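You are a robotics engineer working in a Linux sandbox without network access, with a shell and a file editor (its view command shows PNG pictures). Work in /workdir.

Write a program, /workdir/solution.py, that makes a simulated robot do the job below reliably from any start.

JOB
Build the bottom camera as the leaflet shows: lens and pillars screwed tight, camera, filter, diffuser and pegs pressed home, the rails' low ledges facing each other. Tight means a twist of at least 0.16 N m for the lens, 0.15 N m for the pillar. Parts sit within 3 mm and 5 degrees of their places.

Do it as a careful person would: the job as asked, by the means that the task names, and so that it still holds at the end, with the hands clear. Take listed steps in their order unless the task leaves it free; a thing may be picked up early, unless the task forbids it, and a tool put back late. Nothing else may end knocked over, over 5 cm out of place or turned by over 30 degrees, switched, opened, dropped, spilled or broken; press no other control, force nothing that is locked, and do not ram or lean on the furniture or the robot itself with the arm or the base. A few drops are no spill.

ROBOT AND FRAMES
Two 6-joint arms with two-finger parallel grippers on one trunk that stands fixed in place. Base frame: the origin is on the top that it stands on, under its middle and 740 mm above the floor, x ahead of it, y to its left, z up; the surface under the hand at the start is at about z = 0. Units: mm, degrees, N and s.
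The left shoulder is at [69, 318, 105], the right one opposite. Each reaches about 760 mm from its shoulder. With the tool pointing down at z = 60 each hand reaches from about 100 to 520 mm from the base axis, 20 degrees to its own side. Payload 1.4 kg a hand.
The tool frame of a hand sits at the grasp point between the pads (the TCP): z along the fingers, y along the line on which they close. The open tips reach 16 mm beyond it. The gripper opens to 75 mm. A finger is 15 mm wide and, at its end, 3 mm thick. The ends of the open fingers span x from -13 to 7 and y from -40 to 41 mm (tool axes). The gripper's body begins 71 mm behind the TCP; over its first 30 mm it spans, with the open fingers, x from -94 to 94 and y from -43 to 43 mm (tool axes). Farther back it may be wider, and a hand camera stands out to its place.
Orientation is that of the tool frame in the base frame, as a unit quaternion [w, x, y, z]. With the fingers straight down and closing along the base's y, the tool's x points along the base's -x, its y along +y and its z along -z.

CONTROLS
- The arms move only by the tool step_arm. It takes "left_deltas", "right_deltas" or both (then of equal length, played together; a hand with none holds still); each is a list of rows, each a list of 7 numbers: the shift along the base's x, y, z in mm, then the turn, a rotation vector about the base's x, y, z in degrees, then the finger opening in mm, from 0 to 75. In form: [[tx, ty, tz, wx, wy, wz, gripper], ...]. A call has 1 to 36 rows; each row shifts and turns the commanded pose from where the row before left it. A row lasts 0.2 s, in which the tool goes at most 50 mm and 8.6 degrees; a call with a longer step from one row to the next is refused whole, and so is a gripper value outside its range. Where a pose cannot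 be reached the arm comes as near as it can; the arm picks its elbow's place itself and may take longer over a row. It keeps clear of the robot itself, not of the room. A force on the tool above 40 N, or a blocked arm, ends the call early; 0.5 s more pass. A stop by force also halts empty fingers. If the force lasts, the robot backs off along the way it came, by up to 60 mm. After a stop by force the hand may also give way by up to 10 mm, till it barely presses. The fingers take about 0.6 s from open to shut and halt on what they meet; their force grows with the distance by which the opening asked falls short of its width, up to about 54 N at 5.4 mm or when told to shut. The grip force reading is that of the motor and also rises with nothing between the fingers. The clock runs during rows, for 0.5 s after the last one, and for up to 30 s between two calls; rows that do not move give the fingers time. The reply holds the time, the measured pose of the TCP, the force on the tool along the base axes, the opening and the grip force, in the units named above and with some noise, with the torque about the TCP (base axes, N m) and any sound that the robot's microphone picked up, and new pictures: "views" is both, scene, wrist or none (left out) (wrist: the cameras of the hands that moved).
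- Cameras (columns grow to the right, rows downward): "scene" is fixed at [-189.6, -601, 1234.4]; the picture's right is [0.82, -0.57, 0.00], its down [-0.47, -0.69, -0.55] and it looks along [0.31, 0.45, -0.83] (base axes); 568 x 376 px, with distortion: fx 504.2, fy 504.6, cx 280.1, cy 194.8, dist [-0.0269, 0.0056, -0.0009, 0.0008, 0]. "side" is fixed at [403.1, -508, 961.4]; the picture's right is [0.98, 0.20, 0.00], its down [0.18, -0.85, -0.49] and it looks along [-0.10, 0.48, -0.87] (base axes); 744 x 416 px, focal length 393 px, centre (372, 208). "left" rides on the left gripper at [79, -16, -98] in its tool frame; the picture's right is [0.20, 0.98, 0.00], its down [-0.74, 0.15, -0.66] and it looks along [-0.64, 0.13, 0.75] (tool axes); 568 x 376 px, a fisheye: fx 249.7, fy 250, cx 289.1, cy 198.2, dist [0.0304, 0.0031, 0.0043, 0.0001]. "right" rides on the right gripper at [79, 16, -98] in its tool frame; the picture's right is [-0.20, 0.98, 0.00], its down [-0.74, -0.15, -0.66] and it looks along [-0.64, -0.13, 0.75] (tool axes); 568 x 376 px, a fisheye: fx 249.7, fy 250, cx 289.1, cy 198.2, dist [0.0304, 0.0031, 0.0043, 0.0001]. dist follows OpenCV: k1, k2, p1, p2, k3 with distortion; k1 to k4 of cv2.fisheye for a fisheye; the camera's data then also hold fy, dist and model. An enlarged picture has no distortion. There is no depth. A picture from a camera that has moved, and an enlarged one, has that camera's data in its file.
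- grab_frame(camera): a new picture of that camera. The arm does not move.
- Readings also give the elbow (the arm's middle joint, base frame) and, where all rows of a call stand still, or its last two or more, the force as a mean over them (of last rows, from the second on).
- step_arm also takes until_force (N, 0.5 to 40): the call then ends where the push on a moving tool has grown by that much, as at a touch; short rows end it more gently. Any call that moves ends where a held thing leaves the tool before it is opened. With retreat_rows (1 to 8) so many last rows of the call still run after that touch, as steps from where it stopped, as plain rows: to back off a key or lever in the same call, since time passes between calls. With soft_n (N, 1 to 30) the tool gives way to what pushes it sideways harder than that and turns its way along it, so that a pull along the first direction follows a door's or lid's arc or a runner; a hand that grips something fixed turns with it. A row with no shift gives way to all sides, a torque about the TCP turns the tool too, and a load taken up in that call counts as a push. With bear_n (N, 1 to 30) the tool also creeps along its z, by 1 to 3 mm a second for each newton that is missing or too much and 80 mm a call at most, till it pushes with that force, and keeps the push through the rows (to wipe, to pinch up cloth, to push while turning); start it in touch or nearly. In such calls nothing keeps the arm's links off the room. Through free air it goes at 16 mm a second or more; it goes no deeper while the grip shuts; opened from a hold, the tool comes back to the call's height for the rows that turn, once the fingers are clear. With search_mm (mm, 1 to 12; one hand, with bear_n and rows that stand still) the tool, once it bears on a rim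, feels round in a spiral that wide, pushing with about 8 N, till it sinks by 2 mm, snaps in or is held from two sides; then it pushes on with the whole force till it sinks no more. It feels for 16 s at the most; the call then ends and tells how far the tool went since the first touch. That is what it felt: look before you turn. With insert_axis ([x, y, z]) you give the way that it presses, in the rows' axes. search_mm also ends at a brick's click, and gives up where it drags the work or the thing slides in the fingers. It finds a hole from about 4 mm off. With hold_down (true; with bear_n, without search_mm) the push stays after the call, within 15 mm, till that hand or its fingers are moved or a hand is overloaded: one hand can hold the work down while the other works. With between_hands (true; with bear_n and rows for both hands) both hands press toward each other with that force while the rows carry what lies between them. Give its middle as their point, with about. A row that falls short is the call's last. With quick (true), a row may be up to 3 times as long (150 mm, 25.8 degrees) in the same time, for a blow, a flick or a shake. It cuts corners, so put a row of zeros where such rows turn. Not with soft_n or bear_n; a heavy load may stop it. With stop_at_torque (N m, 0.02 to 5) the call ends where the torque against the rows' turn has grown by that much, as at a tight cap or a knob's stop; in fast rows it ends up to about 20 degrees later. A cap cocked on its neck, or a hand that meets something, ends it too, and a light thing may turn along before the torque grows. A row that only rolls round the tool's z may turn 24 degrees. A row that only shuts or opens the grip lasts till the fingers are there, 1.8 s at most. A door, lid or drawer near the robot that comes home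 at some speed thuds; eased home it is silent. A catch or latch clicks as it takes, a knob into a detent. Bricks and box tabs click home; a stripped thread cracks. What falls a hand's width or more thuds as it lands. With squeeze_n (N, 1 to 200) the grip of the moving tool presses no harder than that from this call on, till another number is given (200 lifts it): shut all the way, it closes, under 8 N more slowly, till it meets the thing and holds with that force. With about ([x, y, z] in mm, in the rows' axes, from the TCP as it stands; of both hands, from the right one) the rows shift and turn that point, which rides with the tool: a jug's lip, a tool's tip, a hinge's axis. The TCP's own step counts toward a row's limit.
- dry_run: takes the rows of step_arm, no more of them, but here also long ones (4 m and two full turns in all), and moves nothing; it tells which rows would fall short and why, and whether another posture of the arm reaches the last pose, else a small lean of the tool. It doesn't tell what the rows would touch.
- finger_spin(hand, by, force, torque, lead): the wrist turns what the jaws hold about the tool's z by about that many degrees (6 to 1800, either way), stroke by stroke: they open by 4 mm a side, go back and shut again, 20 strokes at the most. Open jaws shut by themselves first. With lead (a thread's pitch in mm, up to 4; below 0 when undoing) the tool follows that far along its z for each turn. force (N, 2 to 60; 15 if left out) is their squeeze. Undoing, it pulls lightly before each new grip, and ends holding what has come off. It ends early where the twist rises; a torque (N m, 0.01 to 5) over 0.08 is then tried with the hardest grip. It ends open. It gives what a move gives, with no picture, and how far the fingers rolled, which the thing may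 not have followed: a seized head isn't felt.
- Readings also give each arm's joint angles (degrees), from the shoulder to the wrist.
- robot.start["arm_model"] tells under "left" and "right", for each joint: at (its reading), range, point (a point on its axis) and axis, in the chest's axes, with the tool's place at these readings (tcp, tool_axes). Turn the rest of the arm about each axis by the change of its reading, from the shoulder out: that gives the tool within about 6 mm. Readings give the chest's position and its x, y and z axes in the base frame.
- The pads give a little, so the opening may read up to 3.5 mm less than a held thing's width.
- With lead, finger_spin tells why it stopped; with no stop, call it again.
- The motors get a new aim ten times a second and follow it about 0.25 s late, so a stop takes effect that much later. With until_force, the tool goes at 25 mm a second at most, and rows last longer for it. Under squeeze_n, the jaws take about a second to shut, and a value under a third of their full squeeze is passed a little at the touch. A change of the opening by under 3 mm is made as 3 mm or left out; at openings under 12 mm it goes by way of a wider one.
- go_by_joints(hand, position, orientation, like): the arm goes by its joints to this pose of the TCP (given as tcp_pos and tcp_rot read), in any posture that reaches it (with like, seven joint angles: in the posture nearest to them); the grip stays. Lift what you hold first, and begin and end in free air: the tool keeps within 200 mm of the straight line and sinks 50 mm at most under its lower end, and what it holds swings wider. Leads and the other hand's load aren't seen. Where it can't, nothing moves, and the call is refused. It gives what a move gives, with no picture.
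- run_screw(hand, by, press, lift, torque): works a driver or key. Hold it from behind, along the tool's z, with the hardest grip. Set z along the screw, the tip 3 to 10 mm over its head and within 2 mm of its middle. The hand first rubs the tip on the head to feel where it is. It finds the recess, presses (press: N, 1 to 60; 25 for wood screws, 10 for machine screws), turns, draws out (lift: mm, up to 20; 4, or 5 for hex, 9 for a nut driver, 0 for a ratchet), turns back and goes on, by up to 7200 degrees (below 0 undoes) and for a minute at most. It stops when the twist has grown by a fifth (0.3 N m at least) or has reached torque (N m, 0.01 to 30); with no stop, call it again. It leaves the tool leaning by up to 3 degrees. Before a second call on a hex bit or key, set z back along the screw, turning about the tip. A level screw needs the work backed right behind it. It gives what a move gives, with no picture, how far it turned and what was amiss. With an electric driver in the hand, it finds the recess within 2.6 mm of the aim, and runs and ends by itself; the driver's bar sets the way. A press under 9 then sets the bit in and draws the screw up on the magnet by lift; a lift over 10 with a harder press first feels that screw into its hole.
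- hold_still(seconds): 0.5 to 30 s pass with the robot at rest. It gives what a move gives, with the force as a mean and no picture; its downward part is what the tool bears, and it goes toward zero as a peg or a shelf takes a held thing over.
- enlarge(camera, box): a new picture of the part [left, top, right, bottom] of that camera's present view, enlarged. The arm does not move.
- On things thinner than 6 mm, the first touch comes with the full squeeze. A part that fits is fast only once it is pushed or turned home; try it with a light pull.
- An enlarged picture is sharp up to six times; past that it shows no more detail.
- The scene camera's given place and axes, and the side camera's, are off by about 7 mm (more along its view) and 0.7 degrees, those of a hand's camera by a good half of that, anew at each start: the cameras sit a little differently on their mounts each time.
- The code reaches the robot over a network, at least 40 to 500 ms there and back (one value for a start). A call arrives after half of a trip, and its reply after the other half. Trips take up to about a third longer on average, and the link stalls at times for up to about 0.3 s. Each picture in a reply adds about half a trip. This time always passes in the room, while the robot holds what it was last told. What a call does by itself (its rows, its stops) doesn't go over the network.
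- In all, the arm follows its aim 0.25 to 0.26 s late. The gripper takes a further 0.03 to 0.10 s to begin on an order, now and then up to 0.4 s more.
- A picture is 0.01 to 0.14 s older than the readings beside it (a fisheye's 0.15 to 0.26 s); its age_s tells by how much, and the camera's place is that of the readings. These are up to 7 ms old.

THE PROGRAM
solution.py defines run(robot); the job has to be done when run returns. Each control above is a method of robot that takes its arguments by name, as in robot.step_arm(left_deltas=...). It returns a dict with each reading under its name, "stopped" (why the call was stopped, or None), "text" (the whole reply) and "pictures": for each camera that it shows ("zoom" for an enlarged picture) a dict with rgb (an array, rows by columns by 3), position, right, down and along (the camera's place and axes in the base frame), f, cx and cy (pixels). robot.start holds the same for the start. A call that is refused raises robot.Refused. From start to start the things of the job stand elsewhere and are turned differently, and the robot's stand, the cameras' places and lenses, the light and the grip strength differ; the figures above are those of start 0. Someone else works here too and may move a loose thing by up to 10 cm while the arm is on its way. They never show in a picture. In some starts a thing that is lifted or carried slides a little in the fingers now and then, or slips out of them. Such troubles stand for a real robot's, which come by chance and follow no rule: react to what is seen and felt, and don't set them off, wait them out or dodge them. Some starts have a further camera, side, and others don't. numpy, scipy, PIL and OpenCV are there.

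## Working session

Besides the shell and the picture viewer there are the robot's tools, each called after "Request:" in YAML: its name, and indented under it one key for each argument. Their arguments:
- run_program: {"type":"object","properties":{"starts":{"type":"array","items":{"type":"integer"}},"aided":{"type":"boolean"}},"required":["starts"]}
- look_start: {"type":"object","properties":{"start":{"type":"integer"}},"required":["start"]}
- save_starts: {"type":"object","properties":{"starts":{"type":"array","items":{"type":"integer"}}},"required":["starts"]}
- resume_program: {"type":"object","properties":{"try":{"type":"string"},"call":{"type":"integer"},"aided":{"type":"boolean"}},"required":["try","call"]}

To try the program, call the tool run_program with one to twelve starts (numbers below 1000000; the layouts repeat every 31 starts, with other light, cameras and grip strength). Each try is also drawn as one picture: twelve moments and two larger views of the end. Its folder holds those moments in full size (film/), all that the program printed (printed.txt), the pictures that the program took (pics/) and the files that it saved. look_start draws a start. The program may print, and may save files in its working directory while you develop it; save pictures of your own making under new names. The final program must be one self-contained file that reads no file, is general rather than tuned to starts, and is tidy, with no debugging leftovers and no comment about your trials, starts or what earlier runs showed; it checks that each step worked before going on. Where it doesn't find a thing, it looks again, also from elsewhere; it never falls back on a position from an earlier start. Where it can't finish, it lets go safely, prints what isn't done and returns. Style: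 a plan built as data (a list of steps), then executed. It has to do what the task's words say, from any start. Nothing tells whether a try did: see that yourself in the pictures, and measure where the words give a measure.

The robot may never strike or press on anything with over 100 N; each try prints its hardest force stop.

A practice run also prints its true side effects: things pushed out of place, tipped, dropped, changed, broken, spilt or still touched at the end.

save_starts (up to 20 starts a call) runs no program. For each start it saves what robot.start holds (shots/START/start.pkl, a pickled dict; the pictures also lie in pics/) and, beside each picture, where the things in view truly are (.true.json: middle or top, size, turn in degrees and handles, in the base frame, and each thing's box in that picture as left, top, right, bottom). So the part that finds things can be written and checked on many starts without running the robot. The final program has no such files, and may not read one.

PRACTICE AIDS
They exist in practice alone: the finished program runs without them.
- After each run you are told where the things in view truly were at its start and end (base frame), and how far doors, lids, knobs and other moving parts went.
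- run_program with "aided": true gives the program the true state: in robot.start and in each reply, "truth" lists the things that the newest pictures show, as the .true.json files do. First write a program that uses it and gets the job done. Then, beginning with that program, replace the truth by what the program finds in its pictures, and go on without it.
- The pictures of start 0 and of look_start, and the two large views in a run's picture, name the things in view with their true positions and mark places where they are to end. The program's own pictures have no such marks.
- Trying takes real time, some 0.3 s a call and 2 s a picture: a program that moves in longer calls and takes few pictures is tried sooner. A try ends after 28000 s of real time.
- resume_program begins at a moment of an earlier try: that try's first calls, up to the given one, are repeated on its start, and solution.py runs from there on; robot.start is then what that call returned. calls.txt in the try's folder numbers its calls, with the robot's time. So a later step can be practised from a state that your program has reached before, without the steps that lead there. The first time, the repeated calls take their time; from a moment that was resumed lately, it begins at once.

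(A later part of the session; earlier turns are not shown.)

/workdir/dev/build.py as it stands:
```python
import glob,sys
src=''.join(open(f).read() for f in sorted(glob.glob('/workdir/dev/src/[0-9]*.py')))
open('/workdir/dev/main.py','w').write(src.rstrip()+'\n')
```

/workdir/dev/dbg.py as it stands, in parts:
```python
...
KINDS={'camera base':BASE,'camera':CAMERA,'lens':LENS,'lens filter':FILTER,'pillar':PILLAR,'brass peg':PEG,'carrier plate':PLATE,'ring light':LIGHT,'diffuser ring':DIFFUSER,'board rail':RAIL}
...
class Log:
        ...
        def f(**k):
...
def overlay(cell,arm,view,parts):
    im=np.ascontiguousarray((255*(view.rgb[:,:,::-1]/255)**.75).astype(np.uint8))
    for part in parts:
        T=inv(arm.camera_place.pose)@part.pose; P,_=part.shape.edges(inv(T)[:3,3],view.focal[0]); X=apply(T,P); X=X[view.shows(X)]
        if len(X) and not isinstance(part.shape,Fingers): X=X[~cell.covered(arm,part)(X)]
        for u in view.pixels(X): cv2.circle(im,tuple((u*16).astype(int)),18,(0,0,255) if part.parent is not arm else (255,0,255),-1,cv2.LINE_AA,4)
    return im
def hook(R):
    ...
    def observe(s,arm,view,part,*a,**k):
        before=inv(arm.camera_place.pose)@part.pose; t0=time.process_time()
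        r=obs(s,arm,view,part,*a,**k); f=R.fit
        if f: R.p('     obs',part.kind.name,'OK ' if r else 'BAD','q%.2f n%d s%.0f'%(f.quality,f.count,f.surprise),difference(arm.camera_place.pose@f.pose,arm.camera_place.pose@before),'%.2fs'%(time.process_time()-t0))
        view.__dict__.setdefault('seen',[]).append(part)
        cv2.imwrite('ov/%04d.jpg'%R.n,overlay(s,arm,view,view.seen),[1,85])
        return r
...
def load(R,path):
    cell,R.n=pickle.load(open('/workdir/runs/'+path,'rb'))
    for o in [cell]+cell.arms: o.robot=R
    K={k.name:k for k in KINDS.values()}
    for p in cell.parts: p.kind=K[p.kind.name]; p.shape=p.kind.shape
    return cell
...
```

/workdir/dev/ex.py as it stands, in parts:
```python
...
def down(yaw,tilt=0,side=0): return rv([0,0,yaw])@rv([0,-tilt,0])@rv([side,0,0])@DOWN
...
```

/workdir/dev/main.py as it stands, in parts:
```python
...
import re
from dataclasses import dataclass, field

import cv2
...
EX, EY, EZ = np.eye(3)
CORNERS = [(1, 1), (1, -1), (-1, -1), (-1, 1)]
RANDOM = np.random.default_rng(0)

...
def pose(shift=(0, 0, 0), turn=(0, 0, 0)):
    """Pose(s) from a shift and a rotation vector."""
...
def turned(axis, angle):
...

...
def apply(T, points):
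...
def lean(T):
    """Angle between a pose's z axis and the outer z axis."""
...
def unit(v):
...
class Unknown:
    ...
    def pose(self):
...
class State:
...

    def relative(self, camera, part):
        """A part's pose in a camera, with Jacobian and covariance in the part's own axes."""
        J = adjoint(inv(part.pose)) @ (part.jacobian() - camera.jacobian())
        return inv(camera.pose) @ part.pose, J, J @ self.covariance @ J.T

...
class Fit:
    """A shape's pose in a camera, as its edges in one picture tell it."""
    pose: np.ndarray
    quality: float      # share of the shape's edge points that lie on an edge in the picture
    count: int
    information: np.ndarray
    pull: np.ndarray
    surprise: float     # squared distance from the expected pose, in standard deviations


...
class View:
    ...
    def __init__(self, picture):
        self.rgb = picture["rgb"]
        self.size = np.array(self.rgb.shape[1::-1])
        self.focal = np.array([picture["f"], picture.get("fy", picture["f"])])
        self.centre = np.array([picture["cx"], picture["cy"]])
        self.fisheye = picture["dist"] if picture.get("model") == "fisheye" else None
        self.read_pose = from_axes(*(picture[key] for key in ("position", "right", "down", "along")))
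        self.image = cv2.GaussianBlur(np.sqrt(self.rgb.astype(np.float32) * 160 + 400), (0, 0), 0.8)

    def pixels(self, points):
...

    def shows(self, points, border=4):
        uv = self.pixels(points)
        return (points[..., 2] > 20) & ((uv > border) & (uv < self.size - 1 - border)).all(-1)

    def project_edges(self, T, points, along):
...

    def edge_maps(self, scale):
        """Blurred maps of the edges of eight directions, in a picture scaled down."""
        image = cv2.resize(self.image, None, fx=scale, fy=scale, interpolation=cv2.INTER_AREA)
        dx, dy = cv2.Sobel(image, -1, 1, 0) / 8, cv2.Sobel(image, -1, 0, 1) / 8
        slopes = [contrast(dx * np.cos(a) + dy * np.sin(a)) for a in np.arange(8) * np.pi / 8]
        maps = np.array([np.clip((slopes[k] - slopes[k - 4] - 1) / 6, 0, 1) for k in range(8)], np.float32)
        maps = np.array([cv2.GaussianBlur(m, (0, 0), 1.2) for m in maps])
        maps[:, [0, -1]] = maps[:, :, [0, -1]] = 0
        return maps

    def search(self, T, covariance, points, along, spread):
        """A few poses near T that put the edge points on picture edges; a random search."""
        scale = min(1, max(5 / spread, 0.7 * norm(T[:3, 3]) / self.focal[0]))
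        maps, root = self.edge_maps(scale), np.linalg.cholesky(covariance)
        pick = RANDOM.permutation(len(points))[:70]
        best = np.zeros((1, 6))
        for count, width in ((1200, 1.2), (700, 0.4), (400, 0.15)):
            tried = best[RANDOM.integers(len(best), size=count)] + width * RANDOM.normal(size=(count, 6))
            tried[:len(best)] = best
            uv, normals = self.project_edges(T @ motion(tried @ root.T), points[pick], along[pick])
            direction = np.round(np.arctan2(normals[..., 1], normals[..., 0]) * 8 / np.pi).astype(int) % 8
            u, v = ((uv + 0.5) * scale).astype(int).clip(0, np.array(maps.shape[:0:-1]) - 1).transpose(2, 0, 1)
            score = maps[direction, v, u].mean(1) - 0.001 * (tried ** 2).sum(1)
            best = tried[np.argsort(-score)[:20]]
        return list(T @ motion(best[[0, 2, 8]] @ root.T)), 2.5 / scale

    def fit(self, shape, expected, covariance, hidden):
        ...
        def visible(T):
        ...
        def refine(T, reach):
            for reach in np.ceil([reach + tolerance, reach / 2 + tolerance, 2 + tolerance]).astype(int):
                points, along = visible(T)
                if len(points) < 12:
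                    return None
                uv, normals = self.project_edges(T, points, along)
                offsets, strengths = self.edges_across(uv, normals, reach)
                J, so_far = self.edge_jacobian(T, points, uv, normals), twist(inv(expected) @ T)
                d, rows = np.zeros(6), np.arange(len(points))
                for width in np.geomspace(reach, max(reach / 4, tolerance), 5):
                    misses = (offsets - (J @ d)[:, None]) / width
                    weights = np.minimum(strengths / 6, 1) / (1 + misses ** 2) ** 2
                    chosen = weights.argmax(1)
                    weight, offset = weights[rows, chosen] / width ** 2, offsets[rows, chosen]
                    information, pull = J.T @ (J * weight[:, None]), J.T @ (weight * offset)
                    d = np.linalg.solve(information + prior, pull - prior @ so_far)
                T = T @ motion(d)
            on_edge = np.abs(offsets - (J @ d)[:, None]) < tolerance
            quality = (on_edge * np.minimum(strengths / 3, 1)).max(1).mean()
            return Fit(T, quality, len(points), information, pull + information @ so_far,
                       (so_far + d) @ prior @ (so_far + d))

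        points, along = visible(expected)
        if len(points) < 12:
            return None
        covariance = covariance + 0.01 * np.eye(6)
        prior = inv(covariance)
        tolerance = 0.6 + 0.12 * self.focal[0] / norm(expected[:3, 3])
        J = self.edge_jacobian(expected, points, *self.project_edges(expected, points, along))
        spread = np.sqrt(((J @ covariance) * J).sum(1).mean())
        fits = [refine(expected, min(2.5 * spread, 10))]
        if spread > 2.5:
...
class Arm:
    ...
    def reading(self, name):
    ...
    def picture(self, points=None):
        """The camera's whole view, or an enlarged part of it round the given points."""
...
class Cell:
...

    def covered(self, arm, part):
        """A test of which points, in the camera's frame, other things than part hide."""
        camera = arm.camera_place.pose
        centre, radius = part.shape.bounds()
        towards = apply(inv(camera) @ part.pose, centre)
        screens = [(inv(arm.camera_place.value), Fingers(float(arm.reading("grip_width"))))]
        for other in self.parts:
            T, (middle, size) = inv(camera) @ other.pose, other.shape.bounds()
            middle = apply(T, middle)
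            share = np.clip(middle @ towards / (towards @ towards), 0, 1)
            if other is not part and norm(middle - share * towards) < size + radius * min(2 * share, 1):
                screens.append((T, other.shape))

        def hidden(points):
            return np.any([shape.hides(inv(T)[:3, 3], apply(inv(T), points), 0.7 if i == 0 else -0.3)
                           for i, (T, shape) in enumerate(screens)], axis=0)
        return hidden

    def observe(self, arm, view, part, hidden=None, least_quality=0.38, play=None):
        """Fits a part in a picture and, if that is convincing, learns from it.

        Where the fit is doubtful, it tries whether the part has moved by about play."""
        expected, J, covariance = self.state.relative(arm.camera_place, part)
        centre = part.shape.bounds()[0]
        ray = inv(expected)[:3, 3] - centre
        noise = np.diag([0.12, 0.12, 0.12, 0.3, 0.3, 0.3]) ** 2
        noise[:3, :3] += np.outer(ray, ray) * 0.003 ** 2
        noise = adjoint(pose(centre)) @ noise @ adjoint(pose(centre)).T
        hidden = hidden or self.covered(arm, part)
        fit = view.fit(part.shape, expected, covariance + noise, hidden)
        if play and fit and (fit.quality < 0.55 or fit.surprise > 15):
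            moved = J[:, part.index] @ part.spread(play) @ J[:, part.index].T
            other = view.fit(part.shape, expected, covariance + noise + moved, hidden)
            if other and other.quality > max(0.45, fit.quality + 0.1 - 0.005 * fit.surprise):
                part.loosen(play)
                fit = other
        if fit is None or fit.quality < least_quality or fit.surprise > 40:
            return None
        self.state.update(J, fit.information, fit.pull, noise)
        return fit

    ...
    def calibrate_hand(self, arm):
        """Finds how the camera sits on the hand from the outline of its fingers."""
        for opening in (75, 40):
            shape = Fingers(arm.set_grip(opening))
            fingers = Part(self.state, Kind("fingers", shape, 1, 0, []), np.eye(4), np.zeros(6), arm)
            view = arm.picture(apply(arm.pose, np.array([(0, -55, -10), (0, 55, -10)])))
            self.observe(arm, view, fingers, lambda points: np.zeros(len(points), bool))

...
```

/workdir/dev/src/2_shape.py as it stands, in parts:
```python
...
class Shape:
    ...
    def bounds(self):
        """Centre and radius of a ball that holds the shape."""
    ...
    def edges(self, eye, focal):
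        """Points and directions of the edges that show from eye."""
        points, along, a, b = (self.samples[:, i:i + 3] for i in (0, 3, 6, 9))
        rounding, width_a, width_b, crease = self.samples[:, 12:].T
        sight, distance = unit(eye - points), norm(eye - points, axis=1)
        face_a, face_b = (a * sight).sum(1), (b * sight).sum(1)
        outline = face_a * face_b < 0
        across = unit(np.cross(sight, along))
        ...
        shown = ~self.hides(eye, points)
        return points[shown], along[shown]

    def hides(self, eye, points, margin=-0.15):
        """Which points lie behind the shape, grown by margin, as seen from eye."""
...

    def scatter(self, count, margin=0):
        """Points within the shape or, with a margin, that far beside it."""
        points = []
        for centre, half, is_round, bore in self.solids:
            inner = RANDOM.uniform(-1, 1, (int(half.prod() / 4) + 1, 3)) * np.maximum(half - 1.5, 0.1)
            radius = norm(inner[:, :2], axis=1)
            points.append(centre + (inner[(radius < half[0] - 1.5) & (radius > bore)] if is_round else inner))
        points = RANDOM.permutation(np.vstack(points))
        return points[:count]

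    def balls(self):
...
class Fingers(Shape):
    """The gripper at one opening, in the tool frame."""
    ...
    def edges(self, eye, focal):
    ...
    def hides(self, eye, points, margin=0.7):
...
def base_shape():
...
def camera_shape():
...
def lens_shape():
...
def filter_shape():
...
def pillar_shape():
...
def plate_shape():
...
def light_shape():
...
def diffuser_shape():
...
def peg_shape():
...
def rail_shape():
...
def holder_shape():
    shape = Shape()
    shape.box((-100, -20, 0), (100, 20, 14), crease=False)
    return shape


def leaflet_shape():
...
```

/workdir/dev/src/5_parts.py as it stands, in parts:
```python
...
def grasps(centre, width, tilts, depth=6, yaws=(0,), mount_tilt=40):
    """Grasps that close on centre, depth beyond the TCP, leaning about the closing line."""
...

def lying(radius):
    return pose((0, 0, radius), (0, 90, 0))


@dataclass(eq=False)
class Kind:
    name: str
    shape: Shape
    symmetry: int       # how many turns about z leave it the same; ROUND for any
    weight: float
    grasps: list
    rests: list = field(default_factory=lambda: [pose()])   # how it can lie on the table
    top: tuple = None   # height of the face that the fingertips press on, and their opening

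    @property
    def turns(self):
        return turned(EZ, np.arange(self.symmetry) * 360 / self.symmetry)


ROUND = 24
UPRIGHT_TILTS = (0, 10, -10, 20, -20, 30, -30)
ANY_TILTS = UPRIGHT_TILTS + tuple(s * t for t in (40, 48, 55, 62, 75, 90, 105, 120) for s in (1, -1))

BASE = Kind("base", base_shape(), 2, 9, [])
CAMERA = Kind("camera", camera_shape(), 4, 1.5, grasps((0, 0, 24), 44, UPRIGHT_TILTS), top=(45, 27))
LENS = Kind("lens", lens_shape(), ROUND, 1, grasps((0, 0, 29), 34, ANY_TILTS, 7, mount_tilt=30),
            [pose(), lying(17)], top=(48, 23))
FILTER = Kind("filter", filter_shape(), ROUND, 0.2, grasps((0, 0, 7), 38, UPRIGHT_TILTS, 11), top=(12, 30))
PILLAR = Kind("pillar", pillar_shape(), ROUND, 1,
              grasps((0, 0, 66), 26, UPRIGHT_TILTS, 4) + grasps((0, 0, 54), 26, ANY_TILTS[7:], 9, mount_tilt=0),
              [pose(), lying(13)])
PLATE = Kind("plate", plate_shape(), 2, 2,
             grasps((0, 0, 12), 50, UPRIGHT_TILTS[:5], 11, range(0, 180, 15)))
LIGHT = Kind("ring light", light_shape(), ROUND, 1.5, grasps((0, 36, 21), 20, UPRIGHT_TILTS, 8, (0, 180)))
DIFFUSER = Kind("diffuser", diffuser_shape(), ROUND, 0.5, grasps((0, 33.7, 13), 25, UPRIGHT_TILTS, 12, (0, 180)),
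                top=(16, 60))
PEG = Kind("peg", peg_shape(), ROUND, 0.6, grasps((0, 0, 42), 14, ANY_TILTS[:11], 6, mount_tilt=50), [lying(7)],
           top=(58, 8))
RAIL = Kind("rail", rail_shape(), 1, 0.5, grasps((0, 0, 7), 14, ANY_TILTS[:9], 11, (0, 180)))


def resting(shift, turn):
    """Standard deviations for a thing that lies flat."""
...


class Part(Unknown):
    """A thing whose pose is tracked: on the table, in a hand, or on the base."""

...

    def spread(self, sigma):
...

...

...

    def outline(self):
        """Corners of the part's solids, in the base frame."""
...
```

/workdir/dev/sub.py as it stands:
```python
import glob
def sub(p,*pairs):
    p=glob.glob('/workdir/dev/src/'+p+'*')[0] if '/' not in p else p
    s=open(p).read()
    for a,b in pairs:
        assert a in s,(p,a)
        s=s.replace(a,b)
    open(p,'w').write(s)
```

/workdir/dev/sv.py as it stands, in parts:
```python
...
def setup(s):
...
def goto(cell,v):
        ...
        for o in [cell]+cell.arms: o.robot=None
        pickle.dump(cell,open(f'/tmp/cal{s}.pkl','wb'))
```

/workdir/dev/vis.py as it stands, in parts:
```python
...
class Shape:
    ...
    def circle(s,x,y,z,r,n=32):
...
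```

```bash
cd /workdir/dev; cat > e1.py <<'EOF'
from sub import sub
sub('2_shape',
('''    def scatter(self, count, margin=0):
        """Points within the shape or, with a margin, that far beside it."""''','''    def scatter(self):
        """Random points within the shape."""'''),
('''(int(half.prod() / 4) + 1, 3)''','''(int(half.prod() / 8) + 1, 3)'''),
('''        points = RANDOM.permutation(np.vstack(points))
        return points[:count]
''','''        return RANDOM.permutation(np.vstack(points))[:1000]
'''),
('(-100, -20, 0), (100, 20, 14)','(-101, -22.3, 0), (101, 22.3, 13.5)'))
sub('3_vision',
('''    def shows(self, points, border=4):
        uv = self.pixels(points)
        return (points[..., 2] > 20) & ((uv > border) & (uv < self.size - 1 - border)).all(-1)
''','''    def rays(self, uv):
        """The inverse of pixels(), for a whole picture."""
        flat, angles = (uv - self.centre) / self.focal, np.linspace(0, 1.5, 60)
        angle = np.interp(norm(flat, axis=-1), angles * np.polyval([*self.fisheye[::-1], 1], angles ** 2), angles)
        return np.concatenate([unit(flat) * np.sin(angle)[..., None], np.cos(angle)[..., None]], -1)

    def shows(self, points, border=4):
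        uv = self.pixels(points)
        return (unit(points)[..., 2] > 0.45) & ((uv > border) & (uv < self.size - 1 - border)).all(-1)
'''),
('''    def edge_maps(self, scale):
        """Blurred maps of the edges of eight directions, in a picture scaled down."""
''','''    def edge_maps(self, scale):
        """Blurred maps of the edges of eight directions, in a picture scaled down."""
        if scale in self.maps:
            return self.maps[scale]
'''),
('''        maps[:, [0, -1]] = maps[:, :, [0, -1]] = 0
''','''        maps[:, [0, -1]] = maps[:, :, [0, -1]] = 0
        self.maps[scale] = maps
'''),
('''        scale = min(1, max(5 / spread, 0.7 * norm(T[:3, 3]) / self.focal[0]))
''','''        scale = 2 ** min(0, round(2 * np.log2(max(5 / spread, 0.7 * norm(T[:3, 3]) / self.focal[0]))) / 2)
'''),
('''        self.rgb = picture["rgb"]
''','''        self.rgb, self.maps = picture["rgb"], {}
'''))
s=open('src/5_parts.py').read()
a=s.index('def lying'); b=s.index('def resting')
s=s[:a]+'''def lying(radius):
    return pose((0, 0, radius), (0, 90, 0))


def upside_down(height):
    return pose((0, 0, height), (0, 180, 0))


@dataclass(eq=False)
class Kind:
    name: str
    shape: Shape
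    colour: tuple = ()  # least and greatest tints, see Scan
    symmetry: int = 2   # how many turns about z leave it the same; ROUND for any
    weight: float = 0
    grasps: list = ()
    rests: list = (pose(),)     # how it can lie on the table; the first is how it is laid out
    top: tuple = ()     # height of the face that the fingertips press on, and their opening
    marks: object = None        # points that show its colour, if not all of it does

    @property
    def turns(self):
        return turned(EZ, np.arange(self.symmetry) * 360 / self.symmetry)


BARE = (-0.6, -0.035, -0.035), (0.3, 0.03, 0.03)
GREY = (-0.45, 0.03, 0.01), (1, 0.15, 0.15)
WHITE = (0.25, 0.03, -0.04), (1, 0.2, 0.15)
BLACK = (-3, -0.05, -0.05), (-0.65, 0.15, 0.15)
BLUE = (-3, -1, 0.22), (1, 0, 1.5)
RED = (-2, 0.3, -0.2), (1, 2, 0.15)
ORANGE = (-2, 0.25, -1.5), (1, 0.8, -0.08)
YELLOW = (-0.7, 0.12, -2), (1, 0.38, -0.5)
BRASS = (-2, 0.08, -0.9), (1, 0.34, -0.17)

ROUND = 24
UPRIGHT_TILTS = (0, 10, -10, 20, -20, 30, -30)
ANY_TILTS = UPRIGHT_TILTS + tuple(s * t for t in (40, 48, 55, 62, 75, 90, 105, 120) for s in (1, -1))
PEG_PLACES = pose([(x, 0, 6) for x in (-75, -25, 25, 75)])

BASE = Kind("base", base_shape(), GREY)
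LEAFLET = Kind("leaflet", leaflet_shape(), WHITE, rests=[turned(EY, 28.5)])
HOLDER = Kind("peg holder", holder_shape(), BRASS, marks=np.vstack(apply(PEG_PLACES, peg_shape().scatter()[:12])))
CAMERA = Kind("camera", camera_shape(), BLUE, 4, 1.5, grasps((0, 0, 24), 44, ANY_TILTS, mount_tilt=30),
              [pose(), lying(22)], top=(45, 27))
LENS = Kind("lens", lens_shape(), BLACK, ROUND, 1, grasps((0, 0, 29), 34, ANY_TILTS, 7, mount_tilt=30),
            [lying(17), pose(), upside_down(48)], top=(48, 23))
FILTER = Kind("filter", filter_shape(), ORANGE, ROUND, 0.2, grasps((0, 0, 7), 38, UPRIGHT_TILTS, 11), top=(12, 30))
PILLAR = Kind("pillar", pillar_shape(), GREY, ROUND, 1,
              grasps((0, 0, 66), 26, UPRIGHT_TILTS, 4) + grasps((0, 0, 54), 26, ANY_TILTS[7:], 9, mount_tilt=0),
              [lying(13), pose()])
PLATE = Kind("plate", plate_shape(), BLACK, 2, 2, grasps((0, 0, 12), 50, UPRIGHT_TILTS, 11, range(0, 180, 15)),
             [pose(12 * EZ), pose()])
LIGHT = Kind("ring light", light_shape(), RED, ROUND, 1.5, grasps((0, 36, 21), 20, UPRIGHT_TILTS, 8, (0, 180)))
DIFFUSER = Kind("diffuser", diffuser_shape(), WHITE, ROUND, 0.5,
                grasps((0, 33.7, 13), 25, UPRIGHT_TILTS, 12, (0, 180)), top=(16, 60))
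PEG = Kind("peg", peg_shape(), BRASS, ROUND, 0.6, grasps((0, 0, 42), 14, ANY_TILTS, 6, mount_tilt=50),
           [lying(7)], top=(58, 8))
RAIL = Kind("rail", rail_shape(), YELLOW, 1, 0.5, grasps((0, 0, 7), 14, ANY_TILTS[:9], 11, (0, 180)))


'''+s[b:]
open('src/5_parts.py','w').write(s)
sub('6_world',('''Kind("fingers", shape, 1, 0, [])''','''Kind("fingers", shape)'''))
open('src/75_find.py','w').write('''# ---------------------------------------------------------------- finding things

class Scan:
    """A whole picture of a hand's camera, in which things are sought by colour, then by edges.

    A pixel's tints are its brightness, red less green and blue less green, as logarithms, and
    taken against those of the table, which cancels the light and the camera's colour cast."""

    def __init__(self, cell, arm):
        self.cell, self.arm, self.view = cell, arm, arm.picture()
        logs = np.log(cv2.GaussianBlur(self.view.rgb.astype(np.float32), (0, 0), 0.8) + 15)
        tints = logs @ np.float32([(1 / 3, 1, 0), (1 / 3, -1, -1), (1 / 3, 0, 1)])
        self.uv = np.moveaxis(np.mgrid[:self.view.size[1]:4, :self.view.size[0]:4][::-1], 0, -1).reshape(-1, 2)
        sample = tints[::4, ::4].reshape(-1, 3)[self.open_ground(0)[1]]
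        sample = sample[sample[:, 0] > np.median(sample[:, 0]) - 0.4]
        greenest = sample[sample[:, 1:].sum(1) <= np.percentile(sample[:, 1:].sum(1), 45)]
        self.tints = tints - np.median(greenest, axis=0)

    def open_ground(self, height, without=None):
        """Where a coarse grid of pixels meets a level, and which of those are on the bench, in plain view."""
        camera = self.arm.camera_place.pose
        rays = self.view.rays(self.uv)
        distance = (height - camera[2, 3]) / np.minimum(rays @ camera[2, :3], -1e-3)
        points = rays * distance[:, None]
        ground = apply(camera, points)
        good = (ground[:, 0] > 0) & (ground[:, 0] < BACK_WALL) & (distance < 680) & (rays[:, 2] > 0.5)
        good[good] = ~self.cell.covered(self.arm, without, everywhere=True)(points[good])
        return ground, good

    def mask(self, colour):
        return cv2.inRange(self.tints, *map(np.float32, colour)).astype(np.float32) / 255

    def blobs(self, kind, rest, without, near):
        """Poses at rest in which a kind's colour fills its shape and ends at its outline."""
        inside = apply(rest, kind.shape.scatter() if kind.marks is None else kind.marks)
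        middle, half = (inside.max(0) + inside.min(0)) / 2, np.ptp(inside, axis=0) / 2
        around = middle + (inside - middle) * (1 + (16, 16, 0) / half)
        around = around[~kind.shape.hides(apply(inv(rest), 1e5 * EZ), apply(inv(rest), around - 1e3 * EZ), 3)]
        inside, around = inside[:48] - middle, around[:48] - middle
        ground, good = self.open_ground(middle[2], without)
        shown = cv2.resize(good.reshape(-1, (self.view.size[0] + 3) // 4).astype(np.float32), tuple(self.view.size))
        mask = cv2.GaussianBlur(self.mask(kind.colour), (0, 0), 1.2) * shown
        good &= mask[self.uv[:, 1], self.uv[:, 0]] > 0.4
        if near is not None:
            good &= norm(ground[:, :2] - near[:2], axis=1) < 190
        if not good.any():
            return []
        to_camera, maps = inv(self.arm.camera_place.pose), np.dstack([mask, shown])

        def poses(places):
            return pose(places * (1, 1, 0) + middle * EZ, places * EZ)

        def scores(places):
            uv = self.view.pixels(apply(to_camera @ poses(places), np.vstack([inside, around])))
            values = cv2.remap(maps, uv.astype(np.float32), None, cv2.INTER_LINEAR)
            return np.subtract(*(v[..., 0].sum(1) / np.maximum(v[..., 1].sum(1), 0.75 * v.shape[1] + 1e-6)
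                                 for v in np.split(values, [len(inside)], axis=1)))

        yaws = RANDOM.uniform(-1, 1, 1500) * (25 if kind is LEAFLET else 180)
        places = RANDOM.choice(ground[good], 1500) - (turned(EZ, yaws)[:, :3, :3] @ RANDOM.choice(inside, 1500)[..., None])[..., 0]
        places[:, 2] = yaws
        for width in (1, 0.5, 0.25, 0):
            values, peaks = scores(places), []
            while len(peaks) < 6 and values.max() > 0.12:
                peaks.append((values.max(), places[values.argmax()]))
                values[norm(places[:, :2] - peaks[-1][1][:2], axis=1) < 35] = 0
            if not peaks:
                return []
            places = np.array([place for _, place in peaks])
            jitter = RANDOM.normal(size=(150, 1, 3)) * width * (3 + half.max() / 20, 3 + half.max() / 20, 3 + 300 / half.max())
            places = np.vstack([places, *(places + jitter)])
        return [(value, poses(place) @ pose(-middle) @ rest) for value, place in peaks if value > 0.25]

    def find(self, kind, rests, without=None, near=None):
        """Likely poses of things of a kind, with the quality of their edges; the best first."""
        found = []
        blobs = sorted((blob for rest in rests for blob in self.blobs(kind, rest, without, near)), key=lambda b: -b[0])
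        for value, T in blobs[:6]:
            if value > 0.5 * blobs[0][0]:
                found += [(*self.cell.try_out(self.arm, self.view, kind, each, without), value) for each in either_way(kind, T)]
        return sorted(found, key=lambda entry: -entry[0] - entry[2] / 2)


def either_way(kind, T):
    """A pose and, if that only differs in detail, the same turned end for end."""
    if kind is RAIL or lean(T) > 45 and lean(T) < 135:
        middle = pose(apply(T, kind.shape.bounds()[0]))
        return [T, middle @ turned(EZ, 180) @ inv(middle) @ T]
    return [T]


''')
sub('6_world',
('''    def covered(self, arm, part):
        """A test of which points, in the camera's frame, other things than part hide."""
        camera = arm.camera_place.pose
        centre, radius = part.shape.bounds()
        towards = apply(inv(camera) @ part.pose, centre)
        screens = [(inv(arm.camera_place.value), Fingers(float(arm.reading("grip_width"))))]
        for other in self.parts:
            T, (middle, size) = inv(camera) @ other.pose, other.shape.bounds()
            middle = apply(T, middle)
            share = np.clip(middle @ towards / (towards @ towards), 0, 1)
            if other is not part and norm(middle - share * towards) < size + radius * min(2 * share, 1):
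                screens.append((T, other.shape))

        def hidden(points):
            return np.any([shape.hides(inv(T)[:3, 3], apply(inv(T), points), 0.7 if i == 0 else -0.3)
                           for i, (T, shape) in enumerate(screens)], axis=0)
        return hidden
''','''    def hidden(self, arm, points, without=None, margin=-0.3):
        """Which points, in the camera's frame, the fingers or the known things hide."""
        camera, eye = arm.camera_place.pose, arm.camera_place.value
        hidden = Fingers(float(arm.reading("grip_width"))).hides(eye[:3, 3], apply(eye, points), margin + 1)
        rays = unit(points)
        for part in self.parts:
            T, (middle, size) = inv(part.pose) @ camera, part.shape.bounds()
            behind = ~hidden & (norm(np.cross(rays, apply(inv(T), middle)), axis=1) < size + margin)
            if part is not without and behind.any():
                hidden[behind] = part.shape.hides(T[:3, 3], apply(T, points[behind]), margin)
        return hidden

    def try_out(self, arm, view, kind, T, without=None):
        """Fits a thing that may lie at about T, learning nothing; gives the quality and the pose."""
        with self.state.undone():
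            part = Part(self.state, kind, T, loosely(kind))
            fit = self.observe(arm, view, part, lambda points: self.hidden(arm, points, without), 0)
            return fit.quality * min(1, fit.share + 0.4) if fit else 0, part.pose
'''),
('''hidden = hidden or self.covered(arm, part)''','''hidden = hidden or (lambda points: self.hidden(arm, points, part))'''))
sub('75_find',('~self.cell.covered(self.arm, without, everywhere=True)(points[good])','~self.cell.hidden(self.arm, points[good], without, 3)'))
sub('3_vision',
('''    def relative(self, camera, part):''','''    @contextmanager
    def undone(self):
        """Whatever is added or learnt within this block is forgotten after it."""
        unknowns, covariance = [(each, each.value) for each in self.unknowns], self.covariance.copy()
        yield
        self.unknowns, self.covariance = [each for each, _ in unknowns], covariance
        for each, value in unknowns:
            each.value = value

    def relative(self, camera, part):'''),
('''    count: int
''','''    share: float        # share of its edge points that are in view
'''),
('''            return Fit(T, quality, len(points), information''','''            return Fit(T, quality, share, information'''),
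('''            return points[shown], along[shown]

        def refine''','''            return points[shown], along[shown], shown.mean()

        def refine'''),
('''                points, along = visible(T)
''','''                points, along, share = visible(T)
'''),
('''        points, along = visible(expected)
''','''        points, along, _ = visible(expected)
'''))
sub('1_geo',('''from dataclasses import dataclass, field
''','''from contextlib import contextmanager
from dataclasses import dataclass
'''),('''RANDOM = ''','''BACK_WALL = 750     # the partition behind the bench
RANDOM = '''))
sub('5_parts',('''class Part(Unknown):''','''def loosely(kind):
    """Standard deviations for a thing that has only been seen as a patch of colour."""
    return {PLATE: (6, 6, 4, 3, 3, 6), LEAFLET: (20, 25, 3, 0.5, 1.5, 5)}.get(kind, resting(5, 7))


class Part(Unknown):'''))
sub('/workdir/dev/dbg.py',("X=X[~cell.covered(arm,part)(X)]","X=X[~cell.hidden(arm,X,part)]"),("'q%.2f n%d s%.0f'%(f.quality,f.count,f.surprise)","'q%.2f v%.1f s%.0f'%(f.quality,f.share,f.surprise)"),
("K={k.name:k for k in KINDS.values()}","K={k.name:k for k in [*KINDS.values(),HOLDER,LEAFLET]}"))
EOF
python e1.py; mv src/7_route.py src/70_route.py; python build.py; ls src; cat > sv2.py <<'EOF'
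from sv import *
import time
def fake(a,v): a.picture=lambda points=None: goto(cell,v)[1]
for s in map(int,sys.argv[1:]):
    _,d,T=setup(s); cell=pickle.load(open(f'/tmp/cal{s}.pkl','rb')); K={k.name:k for k in KINDS.values()}
    for p in cell.parts: p.kind=K[p.kind.name]; p.shape=p.kind.shape
    true=cell.parts; cell.parts=[]; t0=time.process_time(); ims=[]
    for i,v in enumerate(d['views']):
        if v[1]==-65: continue
        a=cell.arms[v[0]=='right']; fake(a,v); sc=Scan(cell,a); im=sc.view.rgb[:,:,::-1].copy(); im[sc.mask(BARE)>0,1]=200
        for kind in (LEAFLET,BASE,PLATE,HOLDER,LIGHT,DIFFUSER,RAIL,CAMERA,FILTER,LENS,PILLAR):
            out=[]; seen=[]
            for q,P,val in sc.find(kind,kind.rests[:1]):
                m=apply(P,kind.shape.bounds()[0])
                if any(norm(m-x)<25 for x in seen): continue
                seen.append(m); e=min([norm((m-p.middle)[:2]) for p in true if p.kind is kind],default=-1)
                out.append('%s%.2f/%.2f'%('+' if 0<=e<12 else '-' if e>0 else str(m[:2].round())+' ',q,val))
                if q>.5:
                    C=inv(a.camera_place.pose)@P
                    for u in sc.view.pixels(apply(C,kind.shape.edges(inv(C)[:3,3],250)[0])): cv2.circle(im,tuple(u.astype(int)),0,(0,0,255),-1)
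            if out: print(s,v[0][0],v[1],kind.name,*out)
        ims.append(im)
    print('cpu',time.process_time()-t0); ims+=[0*im]*2
    cv2.imwrite('/workdir/pics/m.png',np.vstack([np.hstack(ims[i:i+3]) for i in range(0,12,3)]))
EOF
python sv2.py 0 | cut -c1-150
```

```text
1_geo.py
2_shape.py
3_vision.py
4_arm.py
5_parts.py
6_world.py
70_route.py
75_find.py
8_hand.py
90_mount.py
0 l 105 leaflet [ 23. 356.] 0.39/0.27
0 l 105 base -0.22/0.66 -0.19/0.61 -0.17/0.60 -0.11/0.62 -0.15/0.53
0 l 105 plate -0.23/0.48 -0.24/0.42 -0.16/0.56 -0.13/0.47 -0.11/0.41
0 l 105 peg holder [462. 434.] 0.99/0.92 [469. 384.] 0.58/0.84 [455. 479.] 0.64/0.70 [476. 341.] 0.58/0.53 [181. 198.] 0.25/0.51 [204. 247.] 0.23/0.51
0 l 105 diffuser -0.12/0.68 -0.14/0.57 -0.17/0.45 -0.14/0.37 -0.11/0.38
0 l 105 rail -0.54/0.65 +0.63/0.42 -0.32/0.53 -0.22/0.35
0 l 105 camera +0.92/0.81
0 l 105 filter +0.61/0.54
0 l 105 lens +0.62/0.75 -0.37/0.62 -0.30/0.66 -0.28/0.61 -0.33/0.50 -0.20/0.52
0 l 105 pillar +0.67/0.87 -0.47/0.92 -0.46/0.85 -0.49/0.66 -0.37/0.70
0 l 70 leaflet [601. 206.] 0.69/0.48 [324. 163.] 0.37/0.33 [369. 246.] 0.19/0.36 [271. 243.] 0.12/0.36
0 l 70 base +0.69/0.96 -0.39/0.65 -0.41/0.59 -0.23/0.74 -0.33/0.53
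0 l 70 plate -0.23/0.48 -0.18/0.53 -0.19/0.51 -0.19/0.46 -0.18/0.40 -0.11/0.43
0 l 70 peg holder [462. 429.] 0.93/0.89 [206. 155.] 0.50/0.88 [456. 477.] 0.55/0.67 [207. 188.] 0.37/0.96 [470. 378.] 0.46/0.69 [207. 240.] 0.24/0.72
0 l 70 diffuser -0.29/0.60 -0.25/0.53 -0.19/0.54 -0.19/0.53 -0.22/0.45 -0.14/0.50
0 l 70 rail +0.74/0.89 -0.62/0.86 -0.62/0.82 +0.55/0.93 -0.42/0.89 -0.42/0.71
0 l 70 camera +0.75/0.73
0 l 70 filter -0.31/0.34 -0.25/0.30 -0.25/0.28 -0.19/0.37
0 l 70 lens +0.51/0.77 -0.34/0.70 -0.32/0.72 -0.40/0.50 -0.27/0.43 -0.26/0.39
0 l 70 pillar +0.64/0.88 -0.47/0.92 -0.54/0.73 -0.42/0.67 -0.33/0.69 -0.35/0.63
0 l 35 leaflet [599. 207.] 0.93/0.74 [562. 208.] 0.26/0.61 [586. 272.] 0.19/0.70
0 l 35 base +0.74/0.87 -0.27/0.69 -0.17/0.68 -0.16/0.66 -0.13/0.72 -0.00/0.72
0 l 35 plate +0.59/0.92 -0.29/0.62 -0.16/0.66 -0.15/0.63 -0.16/0.55
0 l 35 peg holder [461. 430.] 0.87/0.87 [453. 478.] 0.53/0.68 [207. 233.] 0.33/0.97 [467. 382.] 0.48/0.66 [206. 157.] 0.37/0.72 [206. 280.] 0.26/0.64
0 l 35 ring light -0.27/0.31 -0.22/0.40 -0.24/0.26 -0.16/0.29
0 l 35 diffuser -0.21/0.63 -0.14/0.60 -0.16/0.55 -0.13/0.58 -0.12/0.55 -0.05/0.59
0 l 35 rail +0.68/0.95 +0.63/0.94 -0.42/0.71 -0.37/0.76
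0 l 35 camera +0.66/0.48
0 l 35 filter -0.28/0.26
0 l 35 lens -0.37/0.59 -0.33/0.67 -0.32/0.67 -0.32/0.57 -0.34/0.51 -0.23/0.52
0 l 35 pillar -0.71/0.92 +0.66/0.93 -0.36/0.88 -0.39/0.74 -0.34/0.71 -0.34/0.65
0 l 0 leaflet [598. 205.] 1.00/0.44 [698. 172.] 0.54/0.41 [599.  36.] 0.31/0.38 [655. 203.] 0.17/0.46
0 l 0 base -0.26/0.81 -0.23/0.79 -0.16/0.77 -0.25/0.57 -0.12/0.78 -0.14/0.68
0 l 0 plate +0.64/0.91 -0.26/0.61 -0.17/0.57 -0.18/0.56 -0.14/0.58
0 l 0 peg holder [431.  88.] 0.41/0.58 [421. 133.] 0.38/0.51 [207. 151.] 0.32/0.63 [452.  65.] 0.31/0.46 [194. 203.] 0.21/0.63 [206. 101.] 0.23/0.47
0 l 0 ring light -0.29/0.26
0 l 0 diffuser +0.75/0.86 -0.20/0.85 -0.22/0.63 -0.15/0.69 -0.16/0.63 -0.15/0.61
0 l 0 rail +0.68/0.93 +0.73/0.64 -0.51/0.80 -0.25/0.47
0 l 0 filter -0.31/0.28 -0.23/0.32 -0.21/0.26
0 l 0 lens -0.41/0.75 -0.39/0.76 -0.33/0.69 -0.27/0.74 -0.31/0.63
0 l 0 pillar -0.56/0.80 -0.54/0.80 -0.46/0.89 -0.46/0.72 -0.37/0.73 -0.29/0.84
0 l -35 leaflet [119. 345.] 0.59/0.33 [ 73. 249.] 0.37/0.28 [113. 271.] 0.20/0.25 [770.  27.] 0.00/0.27
0 l -35 base -0.48/0.69 -0.17/0.62 -0.08/0.78 -0.13/0.66 -0.08/0.64 -0.09/0.59
0 l -35 plate +0.63/0.84 -0.18/0.74 -0.23/0.66 -0.18/0.74 -0.17/0.64
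0 l -35 ring light +0.67/0.69 -0.32/0.46
0 l -35 diffuser -0.16/0.79 -0.16/0.67 -0.20/0.42 -0.18/0.43 -0.13/0.41 -0.07/0.50
0 l -35 camera -0.27/0.61
0 l -35 lens -0.45/0.60 -0.39/0.71 -0.29/0.75 -0.37/0.56 -0.31/0.69 -0.30/0.66
0 l -35 pillar -0.52/0.79 -0.48/0.74 -0.44/0.63 -0.29/0.65 -0.27/0.66 -0.19/0.64
0 r 105 base -0.26/0.66 -0.15/0.67 -0.15/0.66 -0.01/0.61 -0.01/0.52
0 r 105 plate +0.57/0.54 -0.17/0.51 -0.17/0.49 -0.17/0.44 -0.14/0.36
0 r 105 ring light +0.50/0.88 -0.25/0.58 -0.27/0.46 -0.18/0.59
0 r 105 camera -0.26/0.60
0 r 105 filter -0.39/0.92 -0.33/0.85 -0.30/0.80
0 r 105 lens -0.44/0.82 -0.37/0.96 -0.39/0.66 -0.36/0.53 -0.21/0.64
0 r 105 pillar -0.50/0.58 -0.40/0.58 -0.28/0.67 -0.29/0.61 -0.27/0.52 -0.13/0.67 -0.07/0.73
0 r 70 leaflet [ 492. -890.] 0.41/0.40 [  531. -1020.] 0.35/0.29 [ 467. -878.] 0.35/0.29 [  484. -1006.] 0.31/0.34 [ 526. -959.] 0.31/0.30
0 r 70 base -0.14/0.69 -0.19/0.49 -0.14/0.53 -0.11/0.52 -0.02/0.68 -0.09/0.55
0 r 70 plate +0.57/0.86 -0.27/0.68 -0.28/0.50 -0.24/0.49 -0.17/0.49
0 r 70 ring light +0.67/0.73
0 r 70 diffuser +0.68/0.90
0 r 70 camera -0.19/0.58
0 r 70 filter -0.42/0.84 -0.39/0.87
0 r 70 lens -0.42/0.80 -0.32/0.60 -0.33/0.57 -0.28/0.66 -0.31/0.57 -0.21/0.60
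0 r 70 pillar -0.32/0.88 -0.36/0.79 -0.38/0.67 -0.34/0.48 -0.27/0.53 -0.13/0.55
0 r 35 leaflet [322. -41.] 0.27/0.42 [284. -50.] 0.13/0.35
0 r 35 base +0.64/0.67 -0.23/0.71 -0.22/0.66 -0.20/0.63
0 r 35 plate +0.58/0.89 -0.23/0.67 -0.21/0.71 -0.19/0.70
0 r 35 peg holder [441. 118.] 0.34/0.50 [433. 159.] 0.38/0.39 [537.  31.] 0.35/0.37 [476.  84.] 0.18/0.50 [456.  29.] 0.20/0.42 [495. -11.] 0.22/0.32
0 r 35 diffuser +0.76/0.88 -0.14/0.66 -0.16/0.59 -0.21/0.48
0 r 35 rail +0.65/0.89 -0.39/0.77 -0.41/0.70 -0.34/0.51 -0.28/0.45
0 r 35 lens -0.38/0.87 -0.26/0.95 -0.27/0.66 -0.30/0.56 -0.27/0.62 -0.20/0.65
0 r 35 pillar -0.47/0.78 -0.29/0.70 -0.30/0.62 -0.30/0.59 -0.27/0.64 -0.00/0.67
0 r 0 leaflet [600. 140.] 0.47/0.44 [601.  64.] 0.43/0.40 [530. 180.] 0.31/0.54 [564. 171.] 0.17/0.48 [513.  14.] 0.17/0.43 [551.  72.] 0.19/0.34
0 r 0 base +0.66/0.89 -0.35/0.66 -0.40/0.52 -0.23/0.48
0 r 0 plate +0.62/0.97 -0.25/0.76 -0.24/0.63 -0.13/0.62
0 r 0 peg holder [208. 205.] 0.51/0.67 [207. 168.] 0.36/0.63 [207. 123.] 0.25/0.50 [528.  66.] 0.25/0.47 [450.  86.] 0.24/0.47 [441.  35.] 0.24/0.43
0 r 0 diffuser -0.23/0.79 -0.25/0.62 -0.24/0.62 -0.18/0.56 -0.12/0.61 -0.14/0.48
0 r 0 rail +0.74/0.91 +0.73/0.90 -0.58/0.71 -0.54/0.77 -0.42/0.72 -0.42/0.71
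0 r 0 camera -0.21/0.37
0 r 0 lens -0.40/0.73 -0.41/0.61 -0.36/0.59 -0.32/0.60 -0.28/0.66 -0.26/0.68
0 r 0 pillar -0.57/0.66 -0.50/0.67 -0.40/0.78 -0.45/0.65 -0.38/0.65 -0.33/0.57
0 r -35 leaflet [599. 207.] 0.92/0.60 [570. 210.] 0.53/0.65 [599. 246.] 0.56/0.58 [557. 238.] 0.31/0.71 [545. 215.] 0.33/0.61
0 r -35 base +0.64/0.93 -0.30/0.70 -0.29/0.63 -0.24/0.67 -0.18/0.66
0 r -35 plate +0.82/0.97 -0.27/0.73 -0.25/0.60 -0.21/0.63 -0.15/0.60
0 r -35 peg holder [462. 432.] 0.90/0.56 [180. 205.] 0.38/0.55 [207. 168.] 0.34/0.63 [509. 417.] 0.36/0.49 [178. 137.] 0.30/0.55 [481. 376.] 0.30/0.55
0 r -35 ring light +0.37/0.26
0 r -35 diffuser -0.19/0.66 -0.15/0.65 -0.20/0.52 -0.21/0.50 -0.14/0.54 -0.15/0.40
0 r -35 rail +0.74/0.90 -0.58/0.74 -0.40/0.49 -0.37/0.46
0 r -35 camera +0.48/0.66 -0.29/0.53
0 r -35 filter +0.58/0.52
0 r -35 lens -0.40/0.73 -0.33/0.80 -0.33/0.74 -0.29/0.75 -0.31/0.65 -0.15/0.61
0 r -35 pillar -0.48/0.75 -0.44/0.72 -0.40/0.74 -0.40/0.66 -0.33/0.70 -0.29/0.73 -0.23/0.73
cpu 61.681006393000004
```

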